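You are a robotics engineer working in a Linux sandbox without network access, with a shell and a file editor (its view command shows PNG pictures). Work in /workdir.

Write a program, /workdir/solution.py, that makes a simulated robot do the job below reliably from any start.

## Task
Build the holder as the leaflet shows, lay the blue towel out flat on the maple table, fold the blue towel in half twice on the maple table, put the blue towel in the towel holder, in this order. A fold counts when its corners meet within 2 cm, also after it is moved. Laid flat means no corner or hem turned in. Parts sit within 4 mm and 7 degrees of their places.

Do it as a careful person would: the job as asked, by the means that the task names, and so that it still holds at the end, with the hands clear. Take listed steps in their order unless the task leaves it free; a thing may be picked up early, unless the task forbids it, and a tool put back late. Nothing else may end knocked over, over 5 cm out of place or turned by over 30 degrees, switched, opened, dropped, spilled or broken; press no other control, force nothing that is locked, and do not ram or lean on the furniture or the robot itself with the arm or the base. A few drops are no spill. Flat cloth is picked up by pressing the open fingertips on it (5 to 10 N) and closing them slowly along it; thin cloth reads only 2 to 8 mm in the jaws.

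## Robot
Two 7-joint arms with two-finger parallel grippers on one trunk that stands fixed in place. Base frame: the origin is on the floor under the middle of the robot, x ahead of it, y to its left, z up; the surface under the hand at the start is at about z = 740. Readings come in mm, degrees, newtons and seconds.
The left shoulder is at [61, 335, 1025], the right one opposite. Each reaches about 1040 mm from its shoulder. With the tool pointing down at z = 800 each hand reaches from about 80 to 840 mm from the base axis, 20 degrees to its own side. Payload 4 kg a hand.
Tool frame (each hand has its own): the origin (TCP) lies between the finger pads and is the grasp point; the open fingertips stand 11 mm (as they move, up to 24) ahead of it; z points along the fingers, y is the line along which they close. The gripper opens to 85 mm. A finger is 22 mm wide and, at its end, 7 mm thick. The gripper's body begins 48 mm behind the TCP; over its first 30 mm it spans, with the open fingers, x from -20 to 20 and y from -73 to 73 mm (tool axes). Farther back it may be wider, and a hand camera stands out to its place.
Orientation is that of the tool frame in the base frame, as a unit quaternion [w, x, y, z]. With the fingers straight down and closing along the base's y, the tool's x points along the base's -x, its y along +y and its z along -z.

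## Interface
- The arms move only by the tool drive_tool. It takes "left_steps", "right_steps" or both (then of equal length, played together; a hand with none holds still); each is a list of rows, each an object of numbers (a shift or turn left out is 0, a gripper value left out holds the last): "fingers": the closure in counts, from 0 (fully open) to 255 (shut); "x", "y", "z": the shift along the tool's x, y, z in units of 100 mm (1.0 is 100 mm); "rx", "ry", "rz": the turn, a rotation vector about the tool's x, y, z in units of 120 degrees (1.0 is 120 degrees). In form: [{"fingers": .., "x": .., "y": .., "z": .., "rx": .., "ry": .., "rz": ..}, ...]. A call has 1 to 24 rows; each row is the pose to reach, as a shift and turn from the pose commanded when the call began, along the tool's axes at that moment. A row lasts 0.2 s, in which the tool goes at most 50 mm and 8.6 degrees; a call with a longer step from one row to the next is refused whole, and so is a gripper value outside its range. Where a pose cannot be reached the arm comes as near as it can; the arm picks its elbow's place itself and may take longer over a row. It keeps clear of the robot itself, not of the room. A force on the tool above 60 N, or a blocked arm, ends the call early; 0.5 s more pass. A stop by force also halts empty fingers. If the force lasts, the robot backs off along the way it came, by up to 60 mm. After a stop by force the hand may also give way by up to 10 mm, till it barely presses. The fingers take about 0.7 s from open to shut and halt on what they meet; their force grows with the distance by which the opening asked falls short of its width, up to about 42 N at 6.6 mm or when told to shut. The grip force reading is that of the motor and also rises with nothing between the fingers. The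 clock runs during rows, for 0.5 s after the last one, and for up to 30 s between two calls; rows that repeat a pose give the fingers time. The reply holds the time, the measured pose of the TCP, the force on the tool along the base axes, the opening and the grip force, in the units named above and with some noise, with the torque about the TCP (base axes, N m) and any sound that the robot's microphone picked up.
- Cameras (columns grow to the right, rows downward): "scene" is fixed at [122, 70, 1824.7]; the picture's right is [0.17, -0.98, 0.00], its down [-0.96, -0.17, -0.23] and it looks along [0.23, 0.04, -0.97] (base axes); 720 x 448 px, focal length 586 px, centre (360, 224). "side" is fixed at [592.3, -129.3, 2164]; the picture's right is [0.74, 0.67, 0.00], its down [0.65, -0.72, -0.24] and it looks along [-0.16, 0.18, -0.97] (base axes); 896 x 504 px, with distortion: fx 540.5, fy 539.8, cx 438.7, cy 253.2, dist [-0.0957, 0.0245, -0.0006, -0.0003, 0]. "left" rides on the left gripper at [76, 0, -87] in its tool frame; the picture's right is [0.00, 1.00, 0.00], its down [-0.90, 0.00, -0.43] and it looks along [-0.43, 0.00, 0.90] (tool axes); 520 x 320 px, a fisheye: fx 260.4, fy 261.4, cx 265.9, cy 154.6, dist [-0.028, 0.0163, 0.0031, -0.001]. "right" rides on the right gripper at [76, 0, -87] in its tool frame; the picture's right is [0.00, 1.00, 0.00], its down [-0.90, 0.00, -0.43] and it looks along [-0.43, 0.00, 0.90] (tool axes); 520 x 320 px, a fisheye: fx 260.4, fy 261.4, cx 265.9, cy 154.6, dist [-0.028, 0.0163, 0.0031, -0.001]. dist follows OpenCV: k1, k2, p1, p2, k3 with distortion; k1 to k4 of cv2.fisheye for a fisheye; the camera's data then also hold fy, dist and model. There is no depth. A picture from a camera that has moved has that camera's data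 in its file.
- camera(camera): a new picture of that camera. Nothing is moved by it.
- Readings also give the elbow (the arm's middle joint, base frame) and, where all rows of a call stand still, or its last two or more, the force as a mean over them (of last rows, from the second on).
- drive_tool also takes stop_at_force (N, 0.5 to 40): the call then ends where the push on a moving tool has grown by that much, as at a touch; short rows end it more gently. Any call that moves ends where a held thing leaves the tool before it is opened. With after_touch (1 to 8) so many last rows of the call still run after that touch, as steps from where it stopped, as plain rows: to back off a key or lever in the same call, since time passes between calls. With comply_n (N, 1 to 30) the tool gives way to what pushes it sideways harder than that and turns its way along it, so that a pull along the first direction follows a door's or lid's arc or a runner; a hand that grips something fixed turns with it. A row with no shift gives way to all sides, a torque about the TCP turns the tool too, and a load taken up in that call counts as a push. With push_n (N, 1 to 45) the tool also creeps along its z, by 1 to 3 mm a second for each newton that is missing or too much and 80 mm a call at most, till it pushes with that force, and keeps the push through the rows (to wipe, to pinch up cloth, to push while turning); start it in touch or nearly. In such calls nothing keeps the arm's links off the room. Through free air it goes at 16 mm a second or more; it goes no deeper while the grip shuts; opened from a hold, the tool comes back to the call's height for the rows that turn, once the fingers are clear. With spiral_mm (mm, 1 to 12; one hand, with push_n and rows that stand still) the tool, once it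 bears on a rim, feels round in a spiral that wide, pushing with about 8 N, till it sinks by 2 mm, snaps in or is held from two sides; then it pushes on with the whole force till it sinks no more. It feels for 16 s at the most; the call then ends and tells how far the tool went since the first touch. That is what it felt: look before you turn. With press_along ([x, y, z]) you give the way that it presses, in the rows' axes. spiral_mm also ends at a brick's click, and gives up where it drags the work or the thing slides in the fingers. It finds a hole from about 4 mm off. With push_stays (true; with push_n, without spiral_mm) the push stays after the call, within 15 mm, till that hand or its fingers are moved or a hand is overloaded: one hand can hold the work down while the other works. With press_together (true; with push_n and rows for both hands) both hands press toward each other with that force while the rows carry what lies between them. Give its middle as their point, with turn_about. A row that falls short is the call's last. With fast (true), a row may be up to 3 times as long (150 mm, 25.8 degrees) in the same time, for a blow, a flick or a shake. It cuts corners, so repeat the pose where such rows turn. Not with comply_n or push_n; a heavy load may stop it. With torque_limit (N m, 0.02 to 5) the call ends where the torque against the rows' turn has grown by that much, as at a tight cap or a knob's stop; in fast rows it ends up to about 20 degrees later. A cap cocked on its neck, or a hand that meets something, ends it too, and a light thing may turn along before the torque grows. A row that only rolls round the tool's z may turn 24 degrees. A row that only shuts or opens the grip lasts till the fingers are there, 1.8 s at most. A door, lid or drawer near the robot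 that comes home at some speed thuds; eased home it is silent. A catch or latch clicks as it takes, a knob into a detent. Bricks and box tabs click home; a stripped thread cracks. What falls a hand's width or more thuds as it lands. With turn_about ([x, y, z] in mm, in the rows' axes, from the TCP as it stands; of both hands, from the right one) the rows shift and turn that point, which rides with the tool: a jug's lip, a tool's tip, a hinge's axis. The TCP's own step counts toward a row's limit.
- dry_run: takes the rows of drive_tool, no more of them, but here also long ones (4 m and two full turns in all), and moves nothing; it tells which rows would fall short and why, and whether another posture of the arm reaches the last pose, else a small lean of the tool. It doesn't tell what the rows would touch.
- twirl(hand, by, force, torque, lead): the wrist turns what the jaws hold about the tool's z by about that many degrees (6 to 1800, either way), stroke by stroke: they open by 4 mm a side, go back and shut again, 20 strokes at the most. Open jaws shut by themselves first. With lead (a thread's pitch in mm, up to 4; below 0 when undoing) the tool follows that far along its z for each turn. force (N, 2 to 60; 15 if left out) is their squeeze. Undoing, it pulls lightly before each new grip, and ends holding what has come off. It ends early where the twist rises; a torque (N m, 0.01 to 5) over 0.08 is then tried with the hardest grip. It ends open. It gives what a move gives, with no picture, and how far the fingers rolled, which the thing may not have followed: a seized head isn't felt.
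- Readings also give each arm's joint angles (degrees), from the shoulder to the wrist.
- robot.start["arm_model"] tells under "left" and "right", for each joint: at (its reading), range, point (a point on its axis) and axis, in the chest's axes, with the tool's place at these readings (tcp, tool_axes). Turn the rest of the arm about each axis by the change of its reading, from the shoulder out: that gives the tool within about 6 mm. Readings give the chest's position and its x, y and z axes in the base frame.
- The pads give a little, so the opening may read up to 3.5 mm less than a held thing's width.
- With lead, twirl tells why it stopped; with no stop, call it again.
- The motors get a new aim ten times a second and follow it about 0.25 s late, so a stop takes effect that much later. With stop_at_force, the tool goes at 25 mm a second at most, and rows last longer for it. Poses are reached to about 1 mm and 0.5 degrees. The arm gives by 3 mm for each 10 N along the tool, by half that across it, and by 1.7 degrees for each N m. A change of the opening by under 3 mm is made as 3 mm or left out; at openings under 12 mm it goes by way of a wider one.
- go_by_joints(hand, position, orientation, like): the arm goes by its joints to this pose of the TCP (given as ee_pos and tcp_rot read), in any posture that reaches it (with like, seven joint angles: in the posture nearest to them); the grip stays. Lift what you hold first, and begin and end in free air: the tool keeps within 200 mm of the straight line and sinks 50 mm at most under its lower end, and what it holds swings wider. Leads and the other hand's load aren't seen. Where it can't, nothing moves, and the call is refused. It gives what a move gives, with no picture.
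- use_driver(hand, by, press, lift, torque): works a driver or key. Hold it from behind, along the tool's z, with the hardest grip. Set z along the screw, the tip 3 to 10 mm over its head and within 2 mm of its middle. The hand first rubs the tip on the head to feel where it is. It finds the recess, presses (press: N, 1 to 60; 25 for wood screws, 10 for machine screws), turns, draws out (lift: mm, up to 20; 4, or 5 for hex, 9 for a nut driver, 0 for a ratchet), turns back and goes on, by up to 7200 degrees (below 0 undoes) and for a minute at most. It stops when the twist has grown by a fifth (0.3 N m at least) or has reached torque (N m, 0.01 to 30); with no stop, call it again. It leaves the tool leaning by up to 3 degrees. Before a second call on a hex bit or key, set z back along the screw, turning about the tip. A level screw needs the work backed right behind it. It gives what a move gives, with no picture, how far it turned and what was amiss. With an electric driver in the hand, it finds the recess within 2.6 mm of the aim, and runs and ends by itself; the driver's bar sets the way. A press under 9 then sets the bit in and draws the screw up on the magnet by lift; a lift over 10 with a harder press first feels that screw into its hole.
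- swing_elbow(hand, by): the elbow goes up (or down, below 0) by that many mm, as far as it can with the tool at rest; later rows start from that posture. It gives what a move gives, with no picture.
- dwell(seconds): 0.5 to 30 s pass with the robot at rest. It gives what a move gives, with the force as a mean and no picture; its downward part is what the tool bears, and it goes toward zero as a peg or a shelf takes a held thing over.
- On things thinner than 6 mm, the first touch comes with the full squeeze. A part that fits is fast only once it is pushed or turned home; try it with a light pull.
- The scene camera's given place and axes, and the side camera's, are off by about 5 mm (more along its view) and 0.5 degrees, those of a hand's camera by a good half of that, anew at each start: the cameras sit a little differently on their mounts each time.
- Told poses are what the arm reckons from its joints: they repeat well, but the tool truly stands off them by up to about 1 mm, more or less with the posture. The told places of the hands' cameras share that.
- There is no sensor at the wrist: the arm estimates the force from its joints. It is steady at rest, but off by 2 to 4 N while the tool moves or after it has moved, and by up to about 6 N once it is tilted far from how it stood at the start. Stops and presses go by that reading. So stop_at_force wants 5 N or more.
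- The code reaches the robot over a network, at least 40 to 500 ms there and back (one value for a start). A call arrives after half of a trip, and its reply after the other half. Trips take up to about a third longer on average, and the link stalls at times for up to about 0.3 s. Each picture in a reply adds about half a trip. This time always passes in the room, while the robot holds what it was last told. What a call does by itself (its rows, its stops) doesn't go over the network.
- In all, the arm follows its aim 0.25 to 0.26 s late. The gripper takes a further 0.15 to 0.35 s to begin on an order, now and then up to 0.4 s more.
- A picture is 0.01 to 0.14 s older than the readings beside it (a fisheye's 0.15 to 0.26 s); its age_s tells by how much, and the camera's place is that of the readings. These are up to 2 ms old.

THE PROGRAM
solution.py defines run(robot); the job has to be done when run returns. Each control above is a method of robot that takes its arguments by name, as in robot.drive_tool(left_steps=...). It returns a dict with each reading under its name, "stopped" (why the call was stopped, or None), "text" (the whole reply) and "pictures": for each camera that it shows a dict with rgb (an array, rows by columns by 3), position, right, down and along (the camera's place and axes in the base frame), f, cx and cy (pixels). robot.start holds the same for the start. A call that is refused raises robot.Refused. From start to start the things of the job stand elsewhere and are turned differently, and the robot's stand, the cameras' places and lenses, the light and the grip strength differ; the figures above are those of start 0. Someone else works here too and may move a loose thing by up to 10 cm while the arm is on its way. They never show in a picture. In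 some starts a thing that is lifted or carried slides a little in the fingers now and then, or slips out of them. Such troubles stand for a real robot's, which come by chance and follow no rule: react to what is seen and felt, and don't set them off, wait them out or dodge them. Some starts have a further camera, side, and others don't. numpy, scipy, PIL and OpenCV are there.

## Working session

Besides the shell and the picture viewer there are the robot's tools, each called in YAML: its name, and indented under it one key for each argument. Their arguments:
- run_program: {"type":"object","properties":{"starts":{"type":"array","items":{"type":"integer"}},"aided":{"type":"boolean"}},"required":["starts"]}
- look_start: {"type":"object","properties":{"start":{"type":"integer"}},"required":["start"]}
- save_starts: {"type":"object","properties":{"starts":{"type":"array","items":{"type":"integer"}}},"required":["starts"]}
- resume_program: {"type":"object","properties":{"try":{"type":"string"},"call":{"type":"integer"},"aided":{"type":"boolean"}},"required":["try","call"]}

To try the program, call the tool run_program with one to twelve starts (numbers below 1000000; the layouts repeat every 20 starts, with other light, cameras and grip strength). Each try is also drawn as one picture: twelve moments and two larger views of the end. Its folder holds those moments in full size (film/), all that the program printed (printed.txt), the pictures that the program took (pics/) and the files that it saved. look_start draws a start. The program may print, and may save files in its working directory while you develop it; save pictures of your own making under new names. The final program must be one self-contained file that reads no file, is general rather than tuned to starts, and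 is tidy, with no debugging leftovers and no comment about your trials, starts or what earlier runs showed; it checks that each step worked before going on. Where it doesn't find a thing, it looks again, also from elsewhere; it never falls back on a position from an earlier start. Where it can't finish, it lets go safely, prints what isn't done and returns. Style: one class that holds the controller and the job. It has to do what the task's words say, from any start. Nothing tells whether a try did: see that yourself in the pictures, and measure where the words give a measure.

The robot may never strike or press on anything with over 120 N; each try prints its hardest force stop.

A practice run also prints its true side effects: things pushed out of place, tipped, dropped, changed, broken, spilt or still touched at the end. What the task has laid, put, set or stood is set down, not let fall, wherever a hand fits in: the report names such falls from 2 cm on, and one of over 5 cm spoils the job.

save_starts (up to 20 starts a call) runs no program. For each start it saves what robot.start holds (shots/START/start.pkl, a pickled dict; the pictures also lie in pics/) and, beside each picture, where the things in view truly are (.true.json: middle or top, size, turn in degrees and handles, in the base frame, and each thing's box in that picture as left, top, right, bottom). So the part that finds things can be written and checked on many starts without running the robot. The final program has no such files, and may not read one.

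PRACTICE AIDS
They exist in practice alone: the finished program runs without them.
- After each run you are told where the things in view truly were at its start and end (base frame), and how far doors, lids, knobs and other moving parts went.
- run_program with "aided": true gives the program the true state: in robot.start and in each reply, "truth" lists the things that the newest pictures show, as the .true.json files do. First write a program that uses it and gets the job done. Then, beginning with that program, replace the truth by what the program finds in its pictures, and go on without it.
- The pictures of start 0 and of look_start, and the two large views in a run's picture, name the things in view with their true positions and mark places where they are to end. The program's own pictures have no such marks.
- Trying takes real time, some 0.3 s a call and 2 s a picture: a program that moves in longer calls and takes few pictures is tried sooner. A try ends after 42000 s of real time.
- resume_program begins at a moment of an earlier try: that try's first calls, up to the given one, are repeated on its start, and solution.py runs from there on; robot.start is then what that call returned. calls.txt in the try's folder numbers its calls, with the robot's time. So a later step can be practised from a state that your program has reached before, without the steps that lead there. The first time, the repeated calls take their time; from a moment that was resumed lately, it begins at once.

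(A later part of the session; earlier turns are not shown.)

```bash
cd /workdir && cat src/a_head.py src/b_move.py
```

```text
"""Build the towel holder, lay the towel flat, fold it twice and put it in the holder.

Lengths are in mm, angles in degrees and forces in N, in the robot's base frame. A hand's pose is
(x, y, z, yaw, pitch, roll), where x, y, z is the place of its shut fingertips. Everything is found
with the two hand cameras, which are first calibrated on the holder's base.
"""
from contextlib import suppress
from itertools import chain, combinations, permutations, product
from types import SimpleNamespace

import cv2
import numpy as np
from scipy.optimize import differential_evolution
from scipy.spatial.transform import Rotation

HANDS = {'left': 1, 'right': -1}                 # each with the sign of y on its side
TABLE = 740.0                   # height of the table top
EDGE = 195.0                    # x of its near edge
TIP = 24.0                      # shut fingertips ahead of the TCP
WRIST = 309.0                   # wrist behind the TCP
UPPER_ARM, FOREARM = 421.0, 314.0
REACH = (268.0, 705.0)          # wrist distances from the shoulder that the arms manage
OPEN = 85.0                     # the jaws' widest opening
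CLEAR = 900.0                   # fingertip height for going from place to place
CARRY = 843.0                   # height of a carried slat's lower edge

BASE = (284.0, 224.0, 19.0)     # parts as length, width, height
SIDE = (260.0, 10.0, 60.0)
CROSS = (236.0, 10.0, 68.0)
GROOVE = (261.8, 11.8, 12.0)
GROOVE_OFFSET = 98.0            # grooves from the base's middle line
NOTCH_OFFSET = 110.0            # a side slat's notch from its middle
BITE = 36.0                     # how far the fingertips reach down a slat
SEARCH = (0, 1.3, -1.3, 2.6, -2.6, 3.9, -3.9, 5.2, -5.2)    # offsets at which a seat is felt for

TOWEL = (390.0, 270.0)
STRIPES = 38.6                  # the pitch of its white stripes, which run lengthwise
MARGINS = (23.5, 13.5)          # the first stripe's middle from either long hem
STRIP, PACKET = (390.0, 135.0), (195.0, 135.0)      # the towel folded once and twice
PINCH, WIDE = 48.0, 82.0        # the openings from which one layer, or all layers, are pinched up
INSET = 12.0                    # how far inside a hem the middle of a fingertip goes

CELL = 2.0                      # the top view's grid covers the table within reach
GRID = np.stack(np.meshgrid(np.arange(150, 720, CELL), np.arange(-560, 800, CELL), indexing='ij'), -1)


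def unit(v):
    return np.asarray(v, float) / (np.linalg.norm(v, axis=-1, keepdims=True) + 1e-12)


def heading(angle):
    return np.array([np.cos(np.radians(angle)), np.sin(np.radians(angle))])


def bearing(v):
    return float(np.degrees(np.arctan2(v[1], v[0])))


def wrap(angle, about=0.0, period=360.0):
    return about + (angle - about + period / 2) % period - period / 2


def angle_between(axes, others):
    return np.degrees(Rotation.from_matrix(axes.T @ others).magnitude())


def pose(place, yaw, pitch=0.0, roll=0.0):
    return np.array([*place, yaw, pitch, roll], float)


def frame(yaw, pitch=0.0, roll=0.0):
    """Tool axes: pitch leans the fingers about their closing line, roll leans them along it."""
    return Rotation.from_euler('ZXY', [yaw, roll, 180 - pitch], degrees=True).as_matrix()


def one_row(origin, start, place, axes):
    """The place and axes, or as much of the way to them as one row may go."""
    shift, turn = place - origin, Rotation.from_matrix(start.T @ axes).as_rotvec(degrees=True)
    share = 1 / max(1, np.linalg.norm(shift) / 49.5, np.linalg.norm(turn) / 8.5)
    return origin + share * shift, start @ Rotation.from_rotvec(share * turn, degrees=True).as_matrix()


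def drawn_back(width):
    """How far the fingertips stand behind their shut place at this opening."""
    return 57 * (np.cos(np.radians(6)) - np.sqrt(1 - (width / 114 - 0.1045) ** 2))


def part(size, middle, axes):
    """A box whose axes run along its length, width and height."""
    return SimpleNamespace(size=size, middle=np.array(middle, float), axes=axes, yaw=bearing(axes[:, 0]))


def standing(size, xy, bottom, yaw, tilt=0.0, lean=0.0):
    """A part with its lowest corner at the height bottom; tilt dips its front end, lean turns it about its length."""
    axes = Rotation.from_euler('ZYX', [yaw, tilt, lean], degrees=True).as_matrix()
    return part(size, [*xy, bottom + abs(axes[2]) @ size / 2], axes)


def foot(thing):
    return thing.middle[2] - abs(thing.axes[2]) @ thing.size / 2


def local(thing, along, across=0.0):
    """The xy of a point given in a part's own axes."""
    return thing.middle[:2] + along * heading(thing.yaw) + across * heading(thing.yaw + 90)


def sample(view, image, points):
    """The image's values where these points show in the view; 0 outside the picture."""
    x, y, z = np.moveaxis((points - view.place) @ view.axes, -1, 0)
    radius = np.hypot(x, y) + 1e-9
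    angle = np.arctan2(radius, z)
    scale = angle * np.polyval([*view.dist[::-1], 1], np.minimum(angle, 1.4) ** 2) / radius
    column, row = x * scale * view.focal[0] + view.centre[0], y * scale * view.focal[1] + view.centre[1]
    return cv2.remap(image, np.atleast_2d(column).astype(np.float32), np.atleast_2d(row).astype(np.float32),
                     cv2.INTER_LINEAR).reshape(x.shape + image.shape[2:])


def overhead(view, image, z):
    """The image as a top view of the plane at height z."""
    return sample(view, image, np.dstack([GRID, np.full(GRID.shape[:2], z)]))


def hits(thing, eye, points):
    """Which sight lines from the eye through the points meet the part."""
    axes, half = thing.axes, np.array(thing.size) / 2
    origin, rays = (eye - thing.middle) @ axes, (points - eye) @ axes + 1e-9
    a, b = (-half - origin) / rays, (half - origin) / rays
    return np.minimum(a, b).max(-1) < np.maximum(a, b).min(-1)


def outline(thing, eye):
    """Points on the part's outline as seen from the eye, and unit normals toward the brighter side."""
    axes, half = thing.axes, np.array(thing.size) / 2
    near = (eye - thing.middle) @ axes
    edges = []
    for (i, j), a, b in product(combinations(range(3), 2), (-1, 1), (-1, 1)):
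        if (a * near[i] > half[i]) != (b * near[j] > half[j]):
            out = a * np.eye(3)[i] + b * np.eye(3)[j]
            edges.append((out * half, 3 - i - j, half[3 - i - j], np.zeros(3)))
    if thing.size == BASE:
        for side, (i, j), a in product((-1, 1), ((0, 1), (1, 0)), (-1, 1)):
            middle = np.array([0, side * GROOVE_OFFSET, half[2]])
            edges.append((middle + a * GROOVE[i] / 2 * np.eye(3)[i], j, GROOVE[j] / 2, middle))
    points, normals = [], []
    for middle, k, length, inside in edges:
        steps = np.linspace(3 - length, length - 3, max(2, int(length / 3)))
        normal = unit(np.cross(middle - near, np.eye(3)[k]))
        points.append(middle + steps[:, None] * np.eye(3)[k])
        normals.append(np.tile(normal * np.sign(normal @ (middle - inside)), (len(steps), 1)))
    return np.vstack(points) @ axes.T + thing.middle, np.vstack(normals) @ axes.T


def inside(thing, xy, margin=0.0):
    """Which of the points lie within the part's footprint, grown by the margin."""
    offset = xy - thing.middle[:2]
    return ((abs(offset @ heading(thing.yaw)) < thing.size[0] / 2 + margin)
            & (abs(offset @ heading(thing.yaw + 90)) < thing.size[1] / 2 + margin))


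def oblongs(evidence, size, rim, least, step=3):
    """The xy and yaw of oblongs, best first, in a top view that is 1 on them and -1 around them."""
    reach = int((np.hypot(*size[:2]) / 2 + rim) / CELL) + 1
    offsets = np.moveaxis(np.mgrid[-reach:reach + 1, -reach:reach + 1], 0, -1) * CELL
    yaws, scores = np.arange(-90, 90, step), []
    for yaw in yaws:
        shape = standing(size, (0, 0), 0, yaw)
        inner = inside(shape, offsets)
        outer = inside(shape, offsets, rim) & ~inner
        kernel = (inner / inner.sum() - outer / outer.sum()).astype(np.float32) / 2
        scores.append(cv2.filter2D(evidence, -1, kernel, borderType=cv2.BORDER_CONSTANT))
    score, yaw = np.max(scores, 0), yaws[np.argmax(scores, 0)]
    while score.max() > least:
        at = np.unravel_index(score.argmax(), score.shape)
        yield GRID[at], float(yaw[at])
        score[inside(standing(size, GRID[at], 0, yaw[at]), GRID, rim)] = 0


def likeness(states, size, views):
    """How well slats match the unexplained walnut and edges in the views; a state holds standing's numbers."""
    half, unit_axes = np.array(size) / 2, np.eye(3)
    edges = [(a * unit_axes[i], b * unit_axes[j], step * unit_axes[3 - i - j], weight)
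             for (i, j), steps, weight in (((1, 2), np.linspace(-0.75, 0.75, 8), 1), ((0, 2), [0], 3),
                                           ((0, 1), [-0.35, 0.35], 2))
             for a, b, step in product((-1, 1), (-1, 1), steps)]
    first, second, steps, weights = map(np.array, zip(*edges))
    rim, out = (first + second + steps) * half, 2.5 * (first + second)
    rounded = (second[:, 2] > 0) & ((first[:, 0] < 0) | (first[:, 0] > 0) & (size == CROSS))
    rim[rounded] -= 1.1 * out[rounded]
    core = np.array(list(product(np.linspace(-0.9, 0.9, 6), [0], (-0.7, 0, 0.7)))) * half
    axes = Rotation.from_euler('ZYX', states[:, 3:], degrees=True).as_matrix()
    middles = states[:, :3] + np.outer(abs(axes[:, 2]) @ half, [0, 0, 1])
    points = middles[:, None] + np.vstack([rim, rim - out, rim + out, core]) @ axes.transpose(0, 2, 1)
    score = 0
    for view in views:
        eye = np.einsum('nij,ni->nj', axes, view.place - middles)
        a, b = (eye @ normals.T > abs(normals) @ half for normals in (first, second))
        on, within, beyond, body = np.split(sample(view, view.unexplained, points), len(rim) * np.arange(1, 4), 1)
        score += (np.average(on[..., 1], 1, (a | b) * weights) + 0.4 * body[..., 0].mean(1)
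                  + 0.3 * np.average((within - beyond)[..., 0], 1, (a ^ b) * weights))
    return score / len(views)


def evolve(seeds, size, views):
    """The score and the slat that evolve from these states."""
    seeds = seeds + np.random.default_rng(0).normal(0, 1.2, (50, 6))
    low, high = seeds.min(0) - [25, 25, 25, 10, 15, 25], seeds.max(0) + [25, 25, 25, 10, 15, 25]
    low[2] = TABLE
    result = differential_evolution(
        lambda states: -likeness(states.T, size, views), list(zip(low, high)), strategy='randtobest1bin', maxiter=200,
        tol=0.002, init=seeds, mutation=(0.4, 0.9), recombination=0.9, polish=False, vectorized=True,
        updating='deferred', seed=0)
    return -result.fun, standing(size, result.x[:2], *result.x[2:])


def best_slat(sizes, views):
    """The score and the slat that match the views best."""
    rng, count, found = np.random.default_rng(0), 4000, []
    walnut = np.mean([overhead(view, view.unexplained[..., 0], TABLE + 35) for view in views], 0)
    cells = GRID[(walnut > 0.25) & (GRID[..., 0] > 220) & (GRID[..., 0] < 560)]
    if len(cells) < 50:
        return 0.0, None
    for leans in (np.zeros(count), np.where(rng.random(count) < 0.5, 90, rng.uniform(20, 160, count))):
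        yaws = np.where(rng.random(count) < 0.5, rng.normal(0, 12, count), rng.uniform(-90, 90, count))
        seeds = np.column_stack([rng.choice(cells, count), TABLE + rng.choice([0, 12, 19, 28, 67], count),
                                 yaws, np.zeros(count), leans])
        seeds = seeds[np.argsort(-likeness(seeds, sizes[0], views))[:50]]
        found += [evolve(seeds, size, views) for size in set(sizes)]
    slat = notched(max(found, key=lambda pair: pair[0])[1], views)
    angles = Rotation.from_matrix(slat.axes).as_euler('ZYX', degrees=True)
    return evolve(np.array([*slat.middle[:2], foot(slat), *angles]), slat.size, views)


def notched(slat, views):
    """The slat with its axes turned so that its notches are where the views show them."""
    places, edge = ([NOTCH_OFFSET], 1) if slat.size == SIDE else ([-GROOVE_OFFSET, GROOVE_OFFSET], -1)
    spots = [((0, 0, edge), (0, 0, edge * slat.size[2] / 2))]
    spots += [((0, side, 0), (0, 5 * side, edge * (slat.size[2] / 2 - depth))) for side in (-1, 1) for depth in (6, 16)]
    scores = {}
    for flip in ((1, 1, 1), (-1, -1, 1), (1, -1, -1), (-1, 1, -1)):
        axes, scores[flip] = slat.axes * flip, 0.0
        for view, along, (normal, spot) in product(views, places, spots):
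            lines = np.add.outer([along, 0.7 * along], np.arange(-8, 9, 1.0))[..., None] * [1, 0, 0] + spot
            points = slat.middle + lines @ axes.T
            notch, plain = sample(view, view.ridge, points).mean(1)
            facing = unit(view.place - points[0, 8]) @ axes @ normal
            scores[flip] += max(facing, 0) ** 2 * (notch - plain - 0.06) * sample(view, view.free, points).min()
    return part(slat.size, slat.middle, slat.axes * max(scores, key=scores.get))


def disc(cells):
    return cv2.getStructuringElement(cv2.MORPH_ELLIPSE, (cells, cells))


def read(image, xy):
    """A top view's values at these places."""
    cells = np.clip(np.rint((xy - GRID[0, 0]) / CELL).astype(int), 0, np.array(image.shape) - 1)
    return image[cells[..., 0], cells[..., 1]]


def own_corners(towel):
    """The places on the towel's outline that look most like its own corners, with the ways of the long and short hem."""
    patch = np.array(list(product((5, 13, 21, 29), np.arange(3, 40, 3.0))))
    rim = np.array([(-6, b) for b in range(-6, 37, 6)] + [(a, -6) for a in range(0, 25, 6)], float)
    found = []
    for yaw, turn in product(range(0, 360, 6), (90, -90)):
        ways = np.array([heading(yaw), heading(yaw + turn)])
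        places = towel.outline[:, None] + patch @ ways
        blue, white = read(towel.blue, places), read(towel.white, places)
        bare = 1 - read(towel.cloth, towel.outline[:, None] + rim @ ways).mean(1)
        for margin in MARGINS:
            off = abs(wrap(patch[:, 1] - margin, 0, STRIPES))
            scores = blue[:, (off > 10) & (patch[:, 1] > 4)].mean(1) * white[:, off < 5].mean(1) * bare ** 2
            found += [(scores[i], i, ways) for i in np.argsort(-scores)[:40]]
    corners = []
    for score, i, ways in sorted(found, key=lambda entry: -entry[0]):
        if len(corners) < 6 and all(np.linalg.norm(towel.outline[i] - corner.xy) > 30 for corner in corners):
            corners.append(SimpleNamespace(xy=towel.outline[i], hems=ways, score=score))
    return corners


def hems(towel):
    """For each hem that starts at a likely corner: its length, how far it shows, and its two ends.

    An end has its xy, its score, and the ways along the hem and into the cloth.
    """
    corners = own_corners(towel)
    for length, order in zip(TOWEL, (1, -1)):
        ends = [SimpleNamespace(xy=corner.xy, score=corner.score, along=corner.hems[::order][0], into=corner.hems[::order][1])
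                for corner in corners]
        for end in ends:
            runs = (towel.outline - end.xy) @ end.along - 0.6 * abs((towel.outline - end.xy) @ end.into)
            xy = towel.outline[runs.argmax()]
            back = unit(end.xy - xy)
            tip = SimpleNamespace(xy=xy, score=0.4, along=back, into=heading(wrap(bearing(back) + 90, bearing(end.into), 180)))
            yield length, runs.max(), end, next(
                (other for other in ends if other.score > 0.6 and np.linalg.norm(other.xy - xy) < 25
                 and other.along @ tip.along > 0.8 and other.into @ tip.into > 0.7), tip)


def four_sides(points):
    """The corners, in turn, of the four straight sides along an outline, and how far it strays from them."""
    corners = cv2.boxPoints(cv2.minAreaRect(points.astype(np.float32))).astype(float)
    for _ in range(2):
        lines = []
        for a, b in zip(corners, np.roll(corners, -1, 0)):
            across = unit([a[1] - b[1], b[0] - a[0]])
            along, off = (points - a) @ (b - a) / np.sum((b - a) ** 2), (points - a) @ across
            side = (abs(along - 0.5) < 0.44) & (abs(off) < 25)
            slope, start = np.polyfit(along[side], off[side], 1) if side.sum() > 10 else (0, 0)
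            lines.append(np.cross([*(a + start * across), 1], [*(b + (start + slope) * across), 1]))
        meetings = np.cross(np.roll(lines, 1, 0), lines)
        corners = meetings[:, :2] / meetings[:, 2:]
    strays = [abs(cv2.pointPolygonTest(shape.astype(np.float32), tuple(map(float, point)), True))
              for shape, others in ((corners, points), (points, corners)) for point in others]
    return corners, max(strays)


def measures(towel, size, stray):
    """Whether the towel lies as an oblong of this size, from which its outline strays by no more than this."""
    sides = np.roll(towel.sides, -int(towel.sides[1] > towel.sides[0]))
    return towel.stray < stray and np.all(abs(sides - [*size, *size]) < stray + 3)


class TowelJob:
    """The controller and the job."""

    def __init__(self, robot):
        self.robot, self.reading = robot, robot.start
        self.shoulder = {hand: np.array(robot.start['chest position']) + [61, side * 335, 0] for hand, side in HANDS.items()}
        self.mount = {hand: np.zeros(6) for hand in HANDS}      # each camera's error in shift and turn
        self.calibrated = set()
        self.tint = dict.fromkeys(HANDS, (0, 0.16, -0.35))      # the most table each camera has seen, and its colour
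        self.at, self.sent = {}, {}                             # last aim as a pose, and as TCP place and axes
        self.held = {}                                          # the opening under which a hand has lost its load
        self.base = None
        self.seated = []                                        # the places that hold their slat
        self.lane = None                                        # the free table's range in y, beside the holder
        self.dragged = False                                    # whether the last move dragged the towel
        for hand in HANDS:
            self.sync(hand)

    # ------------------------------------------------------------------ moving

    def axes(self, hand):
        return Rotation.from_quat(np.roll(self.reading[hand + '_tcp_rot'], -1)).as_matrix()

    def tip(self, hand):
        return self.reading[hand + '_ee_pos'] + TIP * self.axes(hand)[:, 2]

    def width(self, hand):
        return self.reading[hand + '_grip_width']

    def sync(self, hand):
        """Take the measured pose as the aim. The wrist's joint tells which full turn the yaw is in."""
        axes, tip = self.axes(hand), self.tip(hand)
        yaw, roll, pitch = Rotation.from_matrix(axes * [-1, 1, -1]).as_euler('ZXY', degrees=True)
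        forearm = tip - (TIP + WRIST) * axes[:, 2] - self.reading[hand + '_elbow']
        twist = self.reading[hand + '_joint angles'][6] * HANDS[hand]
        self.at[hand] = pose(tip, wrap(yaw, bearing(forearm) - 180 - twist), -pitch, roll)
        self.sent[hand] = tip - TIP * axes[:, 2], axes

    def easy_yaw(self, hand, xy):
        """The yaw at which the wrist is in the middle of its range."""
        return bearing(xy[:2] - self.shoulder[hand][:2]) - 180

    def posture(self, hand, aim):
        """The wrist's bearing and distance from the shoulder, and the lean of an upright arm's upper part."""
        wrist = aim[:3] - (TIP + WRIST) * frame(*aim[3:])[:, 2] - self.shoulder[hand]
        far = np.linalg.norm(wrist)
        lift = np.arccos(np.clip((UPPER_ARM ** 2 + far ** 2 - FOREARM ** 2) / (2 * UPPER_ARM * far), -1, 1))
        return bearing(wrist), far, np.degrees(np.arccos(wrist[2] / far) - lift)

    def reaches(self, hand, aim, margin=3.0):
        """Whether the arm takes this pose with its elbow ahead of the shoulder and the wrist within its turn."""
        toward, far, lean = self.posture(hand, aim)
        return REACH[0] + margin < far < REACH[1] - margin and lean > 9 and 8 < toward - aim[3] < 352

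    def vantage(self, hand, xy, height, yaw=None, slant=0.0, above=0.0):
        """A pose in which the camera, at this height, sees the place this far above the picture's middle."""
        yaw, target = self.easy_yaw(hand, xy) if yaw is None else yaw, np.array([*xy, TABLE + 30])
        for pitch in sorted(range(-55, 16, 4), key=lambda pitch: abs(pitch + 25 - above - slant)):
            sight = frame(yaw, pitch + 25 - above)[:, 2]
            camera = target + sight * (height - target[2]) / sight[2]
            aim = pose(camera - frame(yaw, pitch) @ [76, 0, -87 - TIP], yaw, pitch)
            if self.reaches(hand, aim):
                break
        return aim

    def holding(self, hand, thing, grip):
        """The pose of a hand whose pose in the part's own axes is grip."""
        turned = thing.axes @ frame(*grip[3:]) * [-1, 1, -1]
        yaw, roll, pitch = Rotation.from_matrix(turned).as_euler('ZXY', degrees=True)
        aim = pose(thing.middle + thing.axes @ grip[:3], yaw, -pitch, roll)
        aim[3] = wrap(yaw, self.posture(hand, aim)[0] - 180)
        return aim

    def tool(self, hand, aim):
        """The TCP's place and axes for a pose, leaning as far as the arm's reach demands."""
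        axes, arm = frame(*aim[3:]), aim[:3] - self.shoulder[hand]
        far, long = np.linalg.norm(arm), TIP + WRIST
        least, most = np.arccos(np.clip((far ** 2 + long ** 2 - np.square(REACH)) / (2 * long * far), -1, 1))
        angle = np.arccos(np.clip(axes[:, 2] @ arm / far, -1, 1))
        lean = unit(np.cross(arm, axes[:, 2])) * (np.clip(angle, least, most) - angle)
        axes = Rotation.from_rotvec(lean).as_matrix() @ axes
        return aim[:3] - TIP * axes[:, 2], axes

    def play(self, paths, widths=None, **options):
        """Drive the hands through their poses, one to a row. True if they arrived.

        A load that leaves its hand raises InterruptedError with the place where that happened.
        """
        count = len(next(iter(paths.values())))
        for first in range(0, count, 24):
            span = range(first, min(count, first + 24))
            rows = {hand + '_steps': [] for hand in paths}
            last = dict(self.sent)
            for hand, i in product(paths, span):
                origin, start = self.sent[hand]
                place, axes = last[hand] = one_row(*last[hand], *self.tool(hand, paths[hand][i]))
                turn = Rotation.from_matrix(start.T @ axes).as_rotvec(degrees=True)
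                values = np.concatenate([(place - origin) @ start / 100, turn / 120]).tolist()
                row = dict(zip(('x', 'y', 'z', 'rx', 'ry', 'rz'), values))
                if widths and hand in widths:
                    row['fingers'] = float(np.clip(255 * (1 - np.broadcast_to(widths[hand], count)[i] / OPEN), 0, 255))
                rows[hand + '_steps'].append(row)
            self.reading = self.robot.drive_tool(**rows, **options)
            arrived = [self.arrived(hand, paths[hand][span[-1]], options.get('push_n')) for hand in paths]
            for hand, least in self.held.items():
                if self.width(hand) < least:
                    del self.held[hand]
                    raise InterruptedError(self.tip(hand)[:2])
            if not all(arrived):
                return False
        return True

    def arrived(self, hand, aim, push):
        """Note where a call has left the hand's aim, and tell whether it is the one asked for."""
        place, axes = self.tool(hand, aim)
        measured = np.array(self.reading[hand + '_ee_pos'])
        off, askew = np.linalg.norm(measured - place), angle_between(axes, self.axes(hand))
        if push and askew < 3:
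            measured += 0.3 * push * axes[:, 2]         # the arm gives by this much
            self.at[hand], self.sent[hand] = pose(measured + TIP * axes[:, 2], *aim[3:]), (measured, axes)
        elif self.reading['stopped'] or off > 8 or askew > 3:
            self.sync(hand)
            return False
        else:
            self.at[hand] = aim.copy()
            self.sent[hand] = place if off < 1.5 else measured, axes if askew < 0.7 else self.axes(hand)
        return not self.reading['stopped']

    def trace(self, curve, step=45.0, turn=8.0, hold=0, ease=False, widths=None, **options):
        """Follow a curve, which gives the hands' poses from 0 to 1, in rows of this step and turn."""
        knots = np.linspace(0, 1, 41)
        cost = np.full(40, 1e-6)
        for hand in curve(0):
            tools = [self.tool(hand, curve(u)[hand]) for u in knots]
            cost = np.maximum(cost, [max(np.linalg.norm(b[0] - a[0]) / step, angle_between(a[1], b[1]) / turn)
                                     for a, b in zip(tools, tools[1:])])
        total = np.concatenate([[0], np.cumsum(cost)])
        gains = np.ones(int(np.ceil(total[-1])) + 2 * ease)
        if ease and len(gains) > 4:
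            gains[[0, 1, -2, -1]] = 1 / 3, 2 / 3, 2 / 3, 1 / 3
        rows = [curve(u) for u in np.interp(np.cumsum(gains) / gains.sum() * total[-1], total, knots)]
        rows += rows[-1:] * hold
        return self.play({hand: [row[hand] for row in rows] for hand in rows[0]}, widths, **options)

    def go(self, aims, **options):
        start = {hand: self.at[hand].copy() for hand in aims}
        return self.trace(lambda u: {hand: start[hand] + u * (aims[hand] - start[hand]) for hand in aims}, **options)

    def carry(self, aims, **options):
        """Take both hands to their poses, turning the line between them rather than shortening it on the way."""
        start = {hand: self.at[hand].copy() for hand in HANDS}
        first, last = ((poses['left'] - poses['right'])[:2] for poses in (start, aims))

        def curve(u):
            gap = (1 - u) * np.linalg.norm(first) + u * np.linalg.norm(last)
            bulge = gap * heading(bearing(first) + u * wrap(bearing(last) - bearing(first))) - (1 - u) * first - u * last
            return {hand: (1 - u) * start[hand] + u * aims[hand] + pose([*(side * bulge / 2), 0], 0)
                    for hand, side in HANDS.items()}
        return self.trace(curve, **options)

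    def shift(self, hands, by, **options):
        return self.go({hand: self.at[hand] + pose(by, 0) for hand in hands}, **options)

    def press(self, hands, force, rows=3, **options):
        """Press along the fingers from where the hands are."""
        return self.play({hand: [self.at[hand]] * rows for hand in hands}, push_n=force, **options)

    def grip(self, hands, width):
        self.held = {hand: least for hand, least in self.held.items() if hand not in hands}
        self.play({hand: [self.at[hand]] * 3 for hand in hands}, {hand: width for hand in hands})

    def untangle(self, hand):
        """Bring an arm whose elbow has gone round the shoulder back to an upright posture."""
        joints = self.reading[hand + '_joint angles']
        if joints[1] > 0 and abs(joints[2]) < 120:
            return
        aim = pose([430, np.clip(self.at[hand][1], *self.shoulder[hand][1] + [-150, 150]), 980], self.at[hand][3])
        toward, _, lean = self.posture(hand, aim)
        twist = np.clip(toward - 180 - aim[3], -150, 150)
        aim[3] = toward - 180 - twist
        place, axes = self.tool(hand, aim)
        side = HANDS[hand]
        with suppress(self.robot.Refused):
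            self.reading = self.robot.go_by_joints(
                hand=hand, position=place.tolist(), orientation=np.roll(Rotation.from_matrix(axes).as_quat(), 1).tolist(),
                like=[float(-side * toward), float(lean), 0, 95, 0, 70, float(side * twist)])
            self.sync(hand)

    def travel(self, aims, **options):
        """Go to poses by way of a height that clears everything on the table."""
        def lifted(aim):
            return aim + pose([0, 0, max(0, CLEAR - aim[2])], 0)
        for _ in range(3):
            low = {hand: lifted(self.at[hand]) for hand in aims if self.at[hand][2] < CLEAR - 5}
            if low:
                self.go(low)
            for hand in aims:
                self.untangle(hand)
            down = {hand: aim for hand, aim in aims.items() if aim[2] < CLEAR}
            if self.go({hand: lifted(aim) for hand, aim in aims.items()}, **options) and (not down or self.go(down)):
                return
        if any(np.linalg.norm(self.at[hand][:3] - aim[:3]) > 80 for hand, aim in aims.items()):
            raise RuntimeError('a hand could not get to its place')

    def use(self, hand):
        """Take the other hand out of this one's way."""
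        other, side = ('right', -1) if hand == 'left' else ('left', 1)
        rest = pose([340, side * 560, 960], -180)
        if np.linalg.norm(self.at[other][:3] - rest[:3]) > 10:
            self.travel({other: rest})

    def set_down(self):
        """Lower whatever is still held, over the free table if that is known, and let go."""
        hands, self.held = list(self.held), {}
        if hands:
            xy = np.mean([self.at[hand][:2] for hand in hands], 0)
            if self.lane:
                self.shift(hands, [*(np.clip(xy, (330, self.lane[0] + 60), (520, self.lane[1] - 50)) - xy), 0])
            self.shift(hands, [0, 0, TABLE + 5 - min(self.at[hand][2] for hand in hands)], step=10, stop_at_force=9)
        for hand in HANDS:
            if self.at[hand][2] < CLEAR or hand in hands:
                self.let_go(hand, self.width(hand))
```

```bash
cd /workdir && cat src/e_towel.py
```

```text
    # ------------------------------------------------------------------ handling the towel

    def towel_view(self, hand, y):
        xy = (470, y + 110) if hand == 'left' else (385, y - 110)
        return self.vantage(hand, xy, 1170, -180, 0, 14)

    def see_towel(self):
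        """Look for the towel with both hands, beside the holder first, and note how much table is free for it."""
        holder = max(local(self.base, a * BASE[0] / 2, BASE[1] / 2)[1] for a in (-1, 1))
        apart = max(0, 300 - (self.at['left'] - self.at['right'])[1]) / 2
        for aside in (0, apart) if apart else ():
            self.go({hand: self.at[hand] + pose([0, side * aside, max(0, CLEAR - self.at[hand][2])], 0)
                     for hand, side in HANDS.items()})
        for y in holder + np.array([230, 30, 400]):
            for hand in sorted(HANDS, key=lambda hand: HANDS[hand] * (self.at[hand][1] - y)):
                self.travel({hand: self.towel_view(hand, y)}, widths={hand: OPEN}, hold=1)
            towel = self.towel_in([self.look(hand) for hand in HANDS])
            if towel:
                board = cv2.erode(towel.other.astype(np.uint8), np.ones((5, 5))) > 0
                board &= (abs(GRID[..., 0] - 400) < 160) & (GRID[..., 1] > holder + 300)
                limit = GRID[board][:, 1].min(initial=self.lane[1] if self.lane else holder + 500)
                self.lane = holder, max(limit, holder + 430)
                return towel
        raise RuntimeError('the towel was not found')

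    def footing(self, hand, xy, yaw, splay=0.0, z=TABLE):
        """The pose in which both fingertips touch down here, the wrist leaning to its own side or as its reach demands."""
        splay *= -HANDS[hand] * np.sin(np.radians(yaw))
        aims = [pose([*xy, z + 11 * abs(np.sin(np.radians(pitch)))], yaw, pitch)
                for pitch in sorted(range(-40, 41, 2), key=lambda pitch: abs(pitch - splay))]
        return next((aim for aim in aims if REACH[0] + 3 < self.posture(hand, aim)[1] < REACH[1] - 3), aims[0])

    def stroke(self, outward, start, end, push):
        """Shut or open the fingers along the cloth while they press on it; only the outward one moves, if there is one."""
        self.press(outward, push)
        start, end = (value if isinstance(value, dict) else dict.fromkeys(outward, value) for value in (start, end))
        rows = int(max(abs(end[hand] - start[hand]) for hand in outward) / 4)
        widths = {hand: np.interp(np.arange(1, rows + 4), [0, rows], [start[hand], end[hand]]) for hand in outward}
        paths = {hand: [self.at[hand] + pose((drawn_back(width) - drawn_back(start[hand])) * self.axes(hand)[:, 2]
                                             + np.append(way, 0) * (width - start[hand]) / 2, 0)
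                        for width in widths[hand]] for hand, way in outward.items()}
        if not self.play(paths, widths, push_n=push):
            self.grip(outward, min(end.values()))

    GAP, PUSH, EASE = 0, 7, 7

    def touch(self, aims, width):
        """Set the fingertips down at this opening."""
        width = width if isinstance(width, dict) else dict.fromkeys(aims, width)
        self.travel({hand: aim + pose([0, 0, 45], 0) for hand, aim in aims.items()}, widths=width)
        self.go({hand: aim + pose(drawn_back(width[hand]) * frame(*aim[3:])[:, 2], 0) for hand, aim in aims.items()},
                step=8, stop_at_force=9)

    def pinch(self, aims, outward, width=PINCH):
        """Pinch up a ridge of cloth with each of these hands; one that reads too thin is smoothed out again."""
        outward = {hand: outward[hand] for hand in aims}
        self.touch(aims, width)
        self.cn('touch')
        self.stroke(outward, width, self.GAP, self.PUSH)
        if self.GAP:
            self.cn('tent')
            self.shift(aims, [0, 0, self.EASE])
            self.play({hand: [self.at[hand]] * 7 for hand in aims}, dict.fromkeys(aims, np.linspace(self.GAP, -20, 8)[1:]))
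        self.say('closed')
        self.cn('closed')
        self.shift(aims, [0, 0, 4], hold=2)
        self.shift(aims, [0, 0, 36], step=10)
        self.say('pinched')
        if min(map(self.width, aims)) < 1:
            self.shift(aims, [0, 0, -38], step=10)
            self.stroke(outward, 0, width, 5)
            raise InterruptedError(self.tip(next(iter(aims)))[:2])
        self.held.update(dict.fromkeys(aims, 1.0))

    def lay(self, ends, toward, drop, brush, start=1.0, low=22, taut=False):
        """Bring the hanging towel down along a curve on which its lower hem trails over the table."""
        def curve(u, above=0):
            high = start * (1 - u)
            back = drop * high + brush * (0.2 * high + 0.8 * high ** 3) if taut else (drop + brush) * high ** 1.6
            return {hand: end + pose([*(-back * toward), drop * high + low * u + above], 0) for hand, end in ends.items()}
        if start == 1:
            self.go(curve(0, 25), step=22, ease=True, hold=3)
        self.go(curve(0), step=16)
        self.trace(curve, step=20, ease=True)

    def wipe(self, ends):
        """Let the hanging towel down in front of the table and draw it over the edge, which opens its lower hem."""
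        for x, z, pitch in ((-10, 260, 28), (-20, 120, 30), (55, 120, 20), (135, 120, 0)):
            self.go({hand: pose([EDGE + x, end[1], TABLE + z], end[3], pitch) for hand, end in ends.items()},
                    step=20 if x < 0 else 14, ease=x < 0)

    def unpinch(self, ends, outward, width=PINCH + 6):
        """Set the pinched ridge down inward, so that the flap beyond it lies outward, and smooth it out."""
        self.held = {}
        self.go({hand: end + pose([*(-15 * outward[hand]), 3], 0) for hand, end in ends.items()}, step=6)
        self.stroke({hand: 1.5 * way for hand, way in outward.items()}, 0, width, 4)
        self.shift(ends, [0, 0, 70], step=20)

    def corner_grip(self, hand, end, line, place):
        """The pose for pinching a hem's end, and the yaw that turns the hem onto the line at its new place."""
        xy = end.xy + INSET * end.into + (PINCH / 2 + 9 if end.score > 0.6 else 15) * end.along
        turn = wrap(bearing(-HANDS[hand] * line) - bearing(end.along))
        easy = (self.easy_yaw(hand, place) + self.easy_yaw(hand, xy) + turn) / 2
        yaw = wrap(bearing(line) + 90, easy, 180)
        return self.footing(hand, xy, yaw - turn), yaw

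    def clearest_hem(self, towel, rng):
        """The length of the hem to lift the towel by, its end for each hand, and whether it is a far hem with open corners."""
        choices = []
        for length, shown, *pair in hems(towel):
            ends = dict(zip(HANDS, sorted(pair, key=lambda end: end.xy @ [0.7, -1])))
            scores = [end.score for end in pair]
            far = length == TOWEL[0] and pair[0].into[0] < -0.5
            beyond = 2 * any(np.linalg.norm(end.xy - self.shoulder[hand][:2]) > 860 or end.xy[0] < EDGE + 5
                             for hand, end in ends.items())
            merit = sum(scores) + min(shown / length, 1) + 0.4 * (far and scores[1] > 0.6) - beyond + rng.normal(0, 0.03)
            choices.append((merit, length, ends, far and min(scores) > 0.85))
        return max(choices, key=lambda choice: choice[0])[1:]

    def spread(self, length, ends):
        """Lift the towel by the ends of a hem, stretch that and lay the towel down."""
        self.say(f'{length} ' + ' '.join(f'{c.xy} {c.score:.2f} a{bearing(c.along):.0f} i{bearing(c.into):.0f}' for c in ends.values()), [])
        line = np.array([0, 1] if length == TOWEL[0] else [-1, 0])
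        toward = np.rint(heading(bearing(line) + wrap(bearing(ends['right'].into) - bearing(ends['right'].along)) + 180))
        drop, gap = sum(TOWEL) - length - INSET, length - 92
        middle = np.array([400, np.mean(self.lane)])
        place = middle + toward * 0.45 * drop
        grips = {hand: self.corner_grip(hand, end, line, place + HANDS[hand] * line * gap / 2) for hand, end in ends.items()}
        outward = {hand: -end.along for hand, end in ends.items()}
        if np.linalg.norm((grips['left'][0] - grips['right'][0])[:2]) < 200:
            first, second = sorted(HANDS, key=lambda hand: -ends[hand].score)
            self.use(first)
            self.pinch({first: grips[first][0]}, {first: (0, 0)})
            outward[second] = 0, 0
        self.pinch({hand: grips[hand][0] for hand in HANDS if hand not in self.held}, outward)

        def held(xy, gap, up=0):
            return {hand: self.footing(hand, xy + side * line * gap / 2, grips[hand][1], 16) + pose([0, 0, up], 0)
                    for hand, side in HANDS.items()}
        self.carry(held(middle, min(gap, np.linalg.norm((self.at['left'] - self.at['right'])[:2])), drop + 25), step=25, ease=True)
        if not self.go(held(middle, gap, drop + 25), step=5, stop_at_force=6):
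            gap = (self.at['left'] - self.at['right'])[:2] @ line - 4
        self.say(f'gap {gap:.0f}')
        aims = held(place, gap)
        if toward[0] > 0:
            self.wipe(aims)
        self.lay(aims, toward, drop, 50, 0.47 if toward[0] > 0 else 1)
        self.unpinch(aims, {hand: side * line for hand, side in HANDS.items()})

    def unroll(self, towel):
        """Drag the towel toward the robot under the fingertips, which rolls out what is tucked under its far side."""
        way = min(140, towel.outline[:, 0].min() - EDGE - 10)
        self.touch({hand: self.footing(hand, towel.middle + [-10, side * 115], -180) for hand, side in HANDS.items()}, 0)
        self.press(HANDS, 6)
        self.shift(HANDS, [-way, 0, 0], step=10, push_n=6)
        self.say('dragged')
        self.shift(HANDS, [0, 0, 70], step=20)

    def open_out(self, towel, attempt):
        """Make one move toward a flat towel."""
        length, ends, ready = self.clearest_hem(towel, np.random.default_rng(attempt))
        roomy = towel.outline[:, 0].min() > EDGE + 70
        self.dragged = not (self.dragged or ready) and roomy and towel.cloth.sum() * CELL ** 2 > 0.62 * np.prod(TOWEL)
        self.unroll(towel) if self.dragged else self.spread(length, ends)

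    def crease_down(self, ends, toward, drop, brush, sweep):
        """Lay the towel down by its crease, let go and sweep the standing crease over."""
        self.lay(ends, toward, drop, brush, low=8, taut=True)
        self.say('low'); self.cn('low')
        self.grip(HANDS, 24)
        if sweep:
            self.shift(HANDS, [0, 0, 10], step=10)
            self.shift(HANDS, [*(sweep * toward), 10], step=10)
        self.shift(HANDS, [0, 0, 70], step=20)

    def fold(self, towel, toward, end, widths, shift, insets, splay, sweep):
        """Pinch the line across the towel's middle at both its ends, lift it and lay the towel down doubled."""
        corners = np.roll(towel.corners, int(abs(unit(towel.corners[1] - towel.corners[0]) @ toward) < 0.7), 0)
        right, left = sorted(((corners[0] + corners[1]) / 2, (corners[2] + corners[3]) / 2), key=sum)
        length = (corners[1] - corners[0] + corners[2] - corners[3]) / 2
        line = unit(unit(left - right) + heading(wrap(bearing(length) + 90, bearing(left - right), 180)))
        middle = (left + right) / 2 - shift * toward
        spans = (towel.outline - middle)[abs((towel.outline - middle) @ unit(length)) < 35] @ line
        aims, ends = {}, {}
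        for (hand, side), inset in zip(HANDS.items(), insets):
            offset, z = np.mean(spans[side * spans > 0]) - side * inset, TABLE + 11 * np.sin(np.radians(splay))
            xy = middle + offset * line
            yaw = wrap(bearing(-side * line), self.easy_yaw(hand, xy))
            aims[hand] = pose([*xy, z], yaw, splay)
            ends[hand] = pose([*(end + offset * abs(toward[::-1])), z], 90 * round(yaw / 90), splay)
        drop = (np.linalg.norm(length) - widths[0]) / 2
        self.pinch(aims, dict.fromkeys(aims, (0, 0)), dict(zip(HANDS, widths)))
        self.shift(aims, [0, 0, drop], step=20)
        self.cn('hung')
        self.crease_down(ends, toward, drop + 15, 55, sweep)

    def stow(self, towel, bite=44, insets=(17, 22)):
        """Push the packet's last crease up into the jaws and lay the packet into the holder over its left wall."""
        self.find_base('right')
        right, left = sorted(sorted(towel.corners, key=lambda corner: corner[0])[:2], key=lambda corner: corner[1])
        line, middle = unit(left - right), (left + right) / 2
        outward, toward = heading(bearing(line) + 90), heading(self.base.yaw - 90)
        aims, ends = {}, {}
        for (hand, side), inset, pitch in zip(HANDS.items(), insets, (0, 18)):
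            offset, z = side * (np.linalg.norm(left - right) / 2 - inset), TABLE + 11 * np.sin(np.radians(pitch))
            aims[hand] = pose([*(middle + offset * line + (8 - bite) / 2 * outward), z], bearing(line) - 360, pitch, -2)
            ends[hand] = pose([*local(self.base, -28 - offset, bite - 72), z + BASE[2]], self.base.yaw - 180, pitch)
        self.pinch(aims, dict.fromkeys(HANDS, outward), bite + 8)
        drop = PACKET[1] - bite + 25
        self.shift(HANDS, [0, 0, drop + 50], step=20)
        self.cn('hung')
        self.carry({hand: end + pose([*(-(drop + 45) * toward), drop + 70], 0) for hand, end in ends.items()}, step=22, ease=True)
        self.say('over'); self.cn('over')
        self.crease_down(ends, toward, drop, 45, 30)

    def see_stowed(self):
        """The towel as it shows from above the holder."""
        views = []
        for along in (-40, 40):
            self.travel({'right': self.vantage('right', local(self.base, along), 1100, self.base.yaw - 180, 0, 14)},
                        widths={'right': OPEN}, hold=1)
            views.append(self.look('right'))
        return self.towel_in(views, TABLE + BASE[2] + 6)

    def pack_towel(self):
        """Flatten the towel, fold it twice and stow it, going on from how it is seen to lie after each move."""
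        folds = 0
        for attempt in range(self.moves):
            towel = self.see_towel()
            try:
                if measures(towel, TOWEL, 11):
                    self.say('FLAT', [])
                    folds = 1
                    self.fold_lengthwise(towel)
                elif folds >= 1 and measures(towel, STRIP, 17):
                    self.say('STRIP', [])
                    folds = 2
                    self.fold_across(towel)
                elif folds == 2 and measures(towel, PACKET, 17):
                    self.say('PACKET', [])
                    self.stow(towel)
                    self.say('STOWED', [])
                    return self.see_stowed()
                else:
                    folds = 0
                    self.open_out(towel, attempt)
            except InterruptedError:
                self.say('SLIPPED')
                self.set_down()
        raise RuntimeError('the towel did not come to lie right')
```

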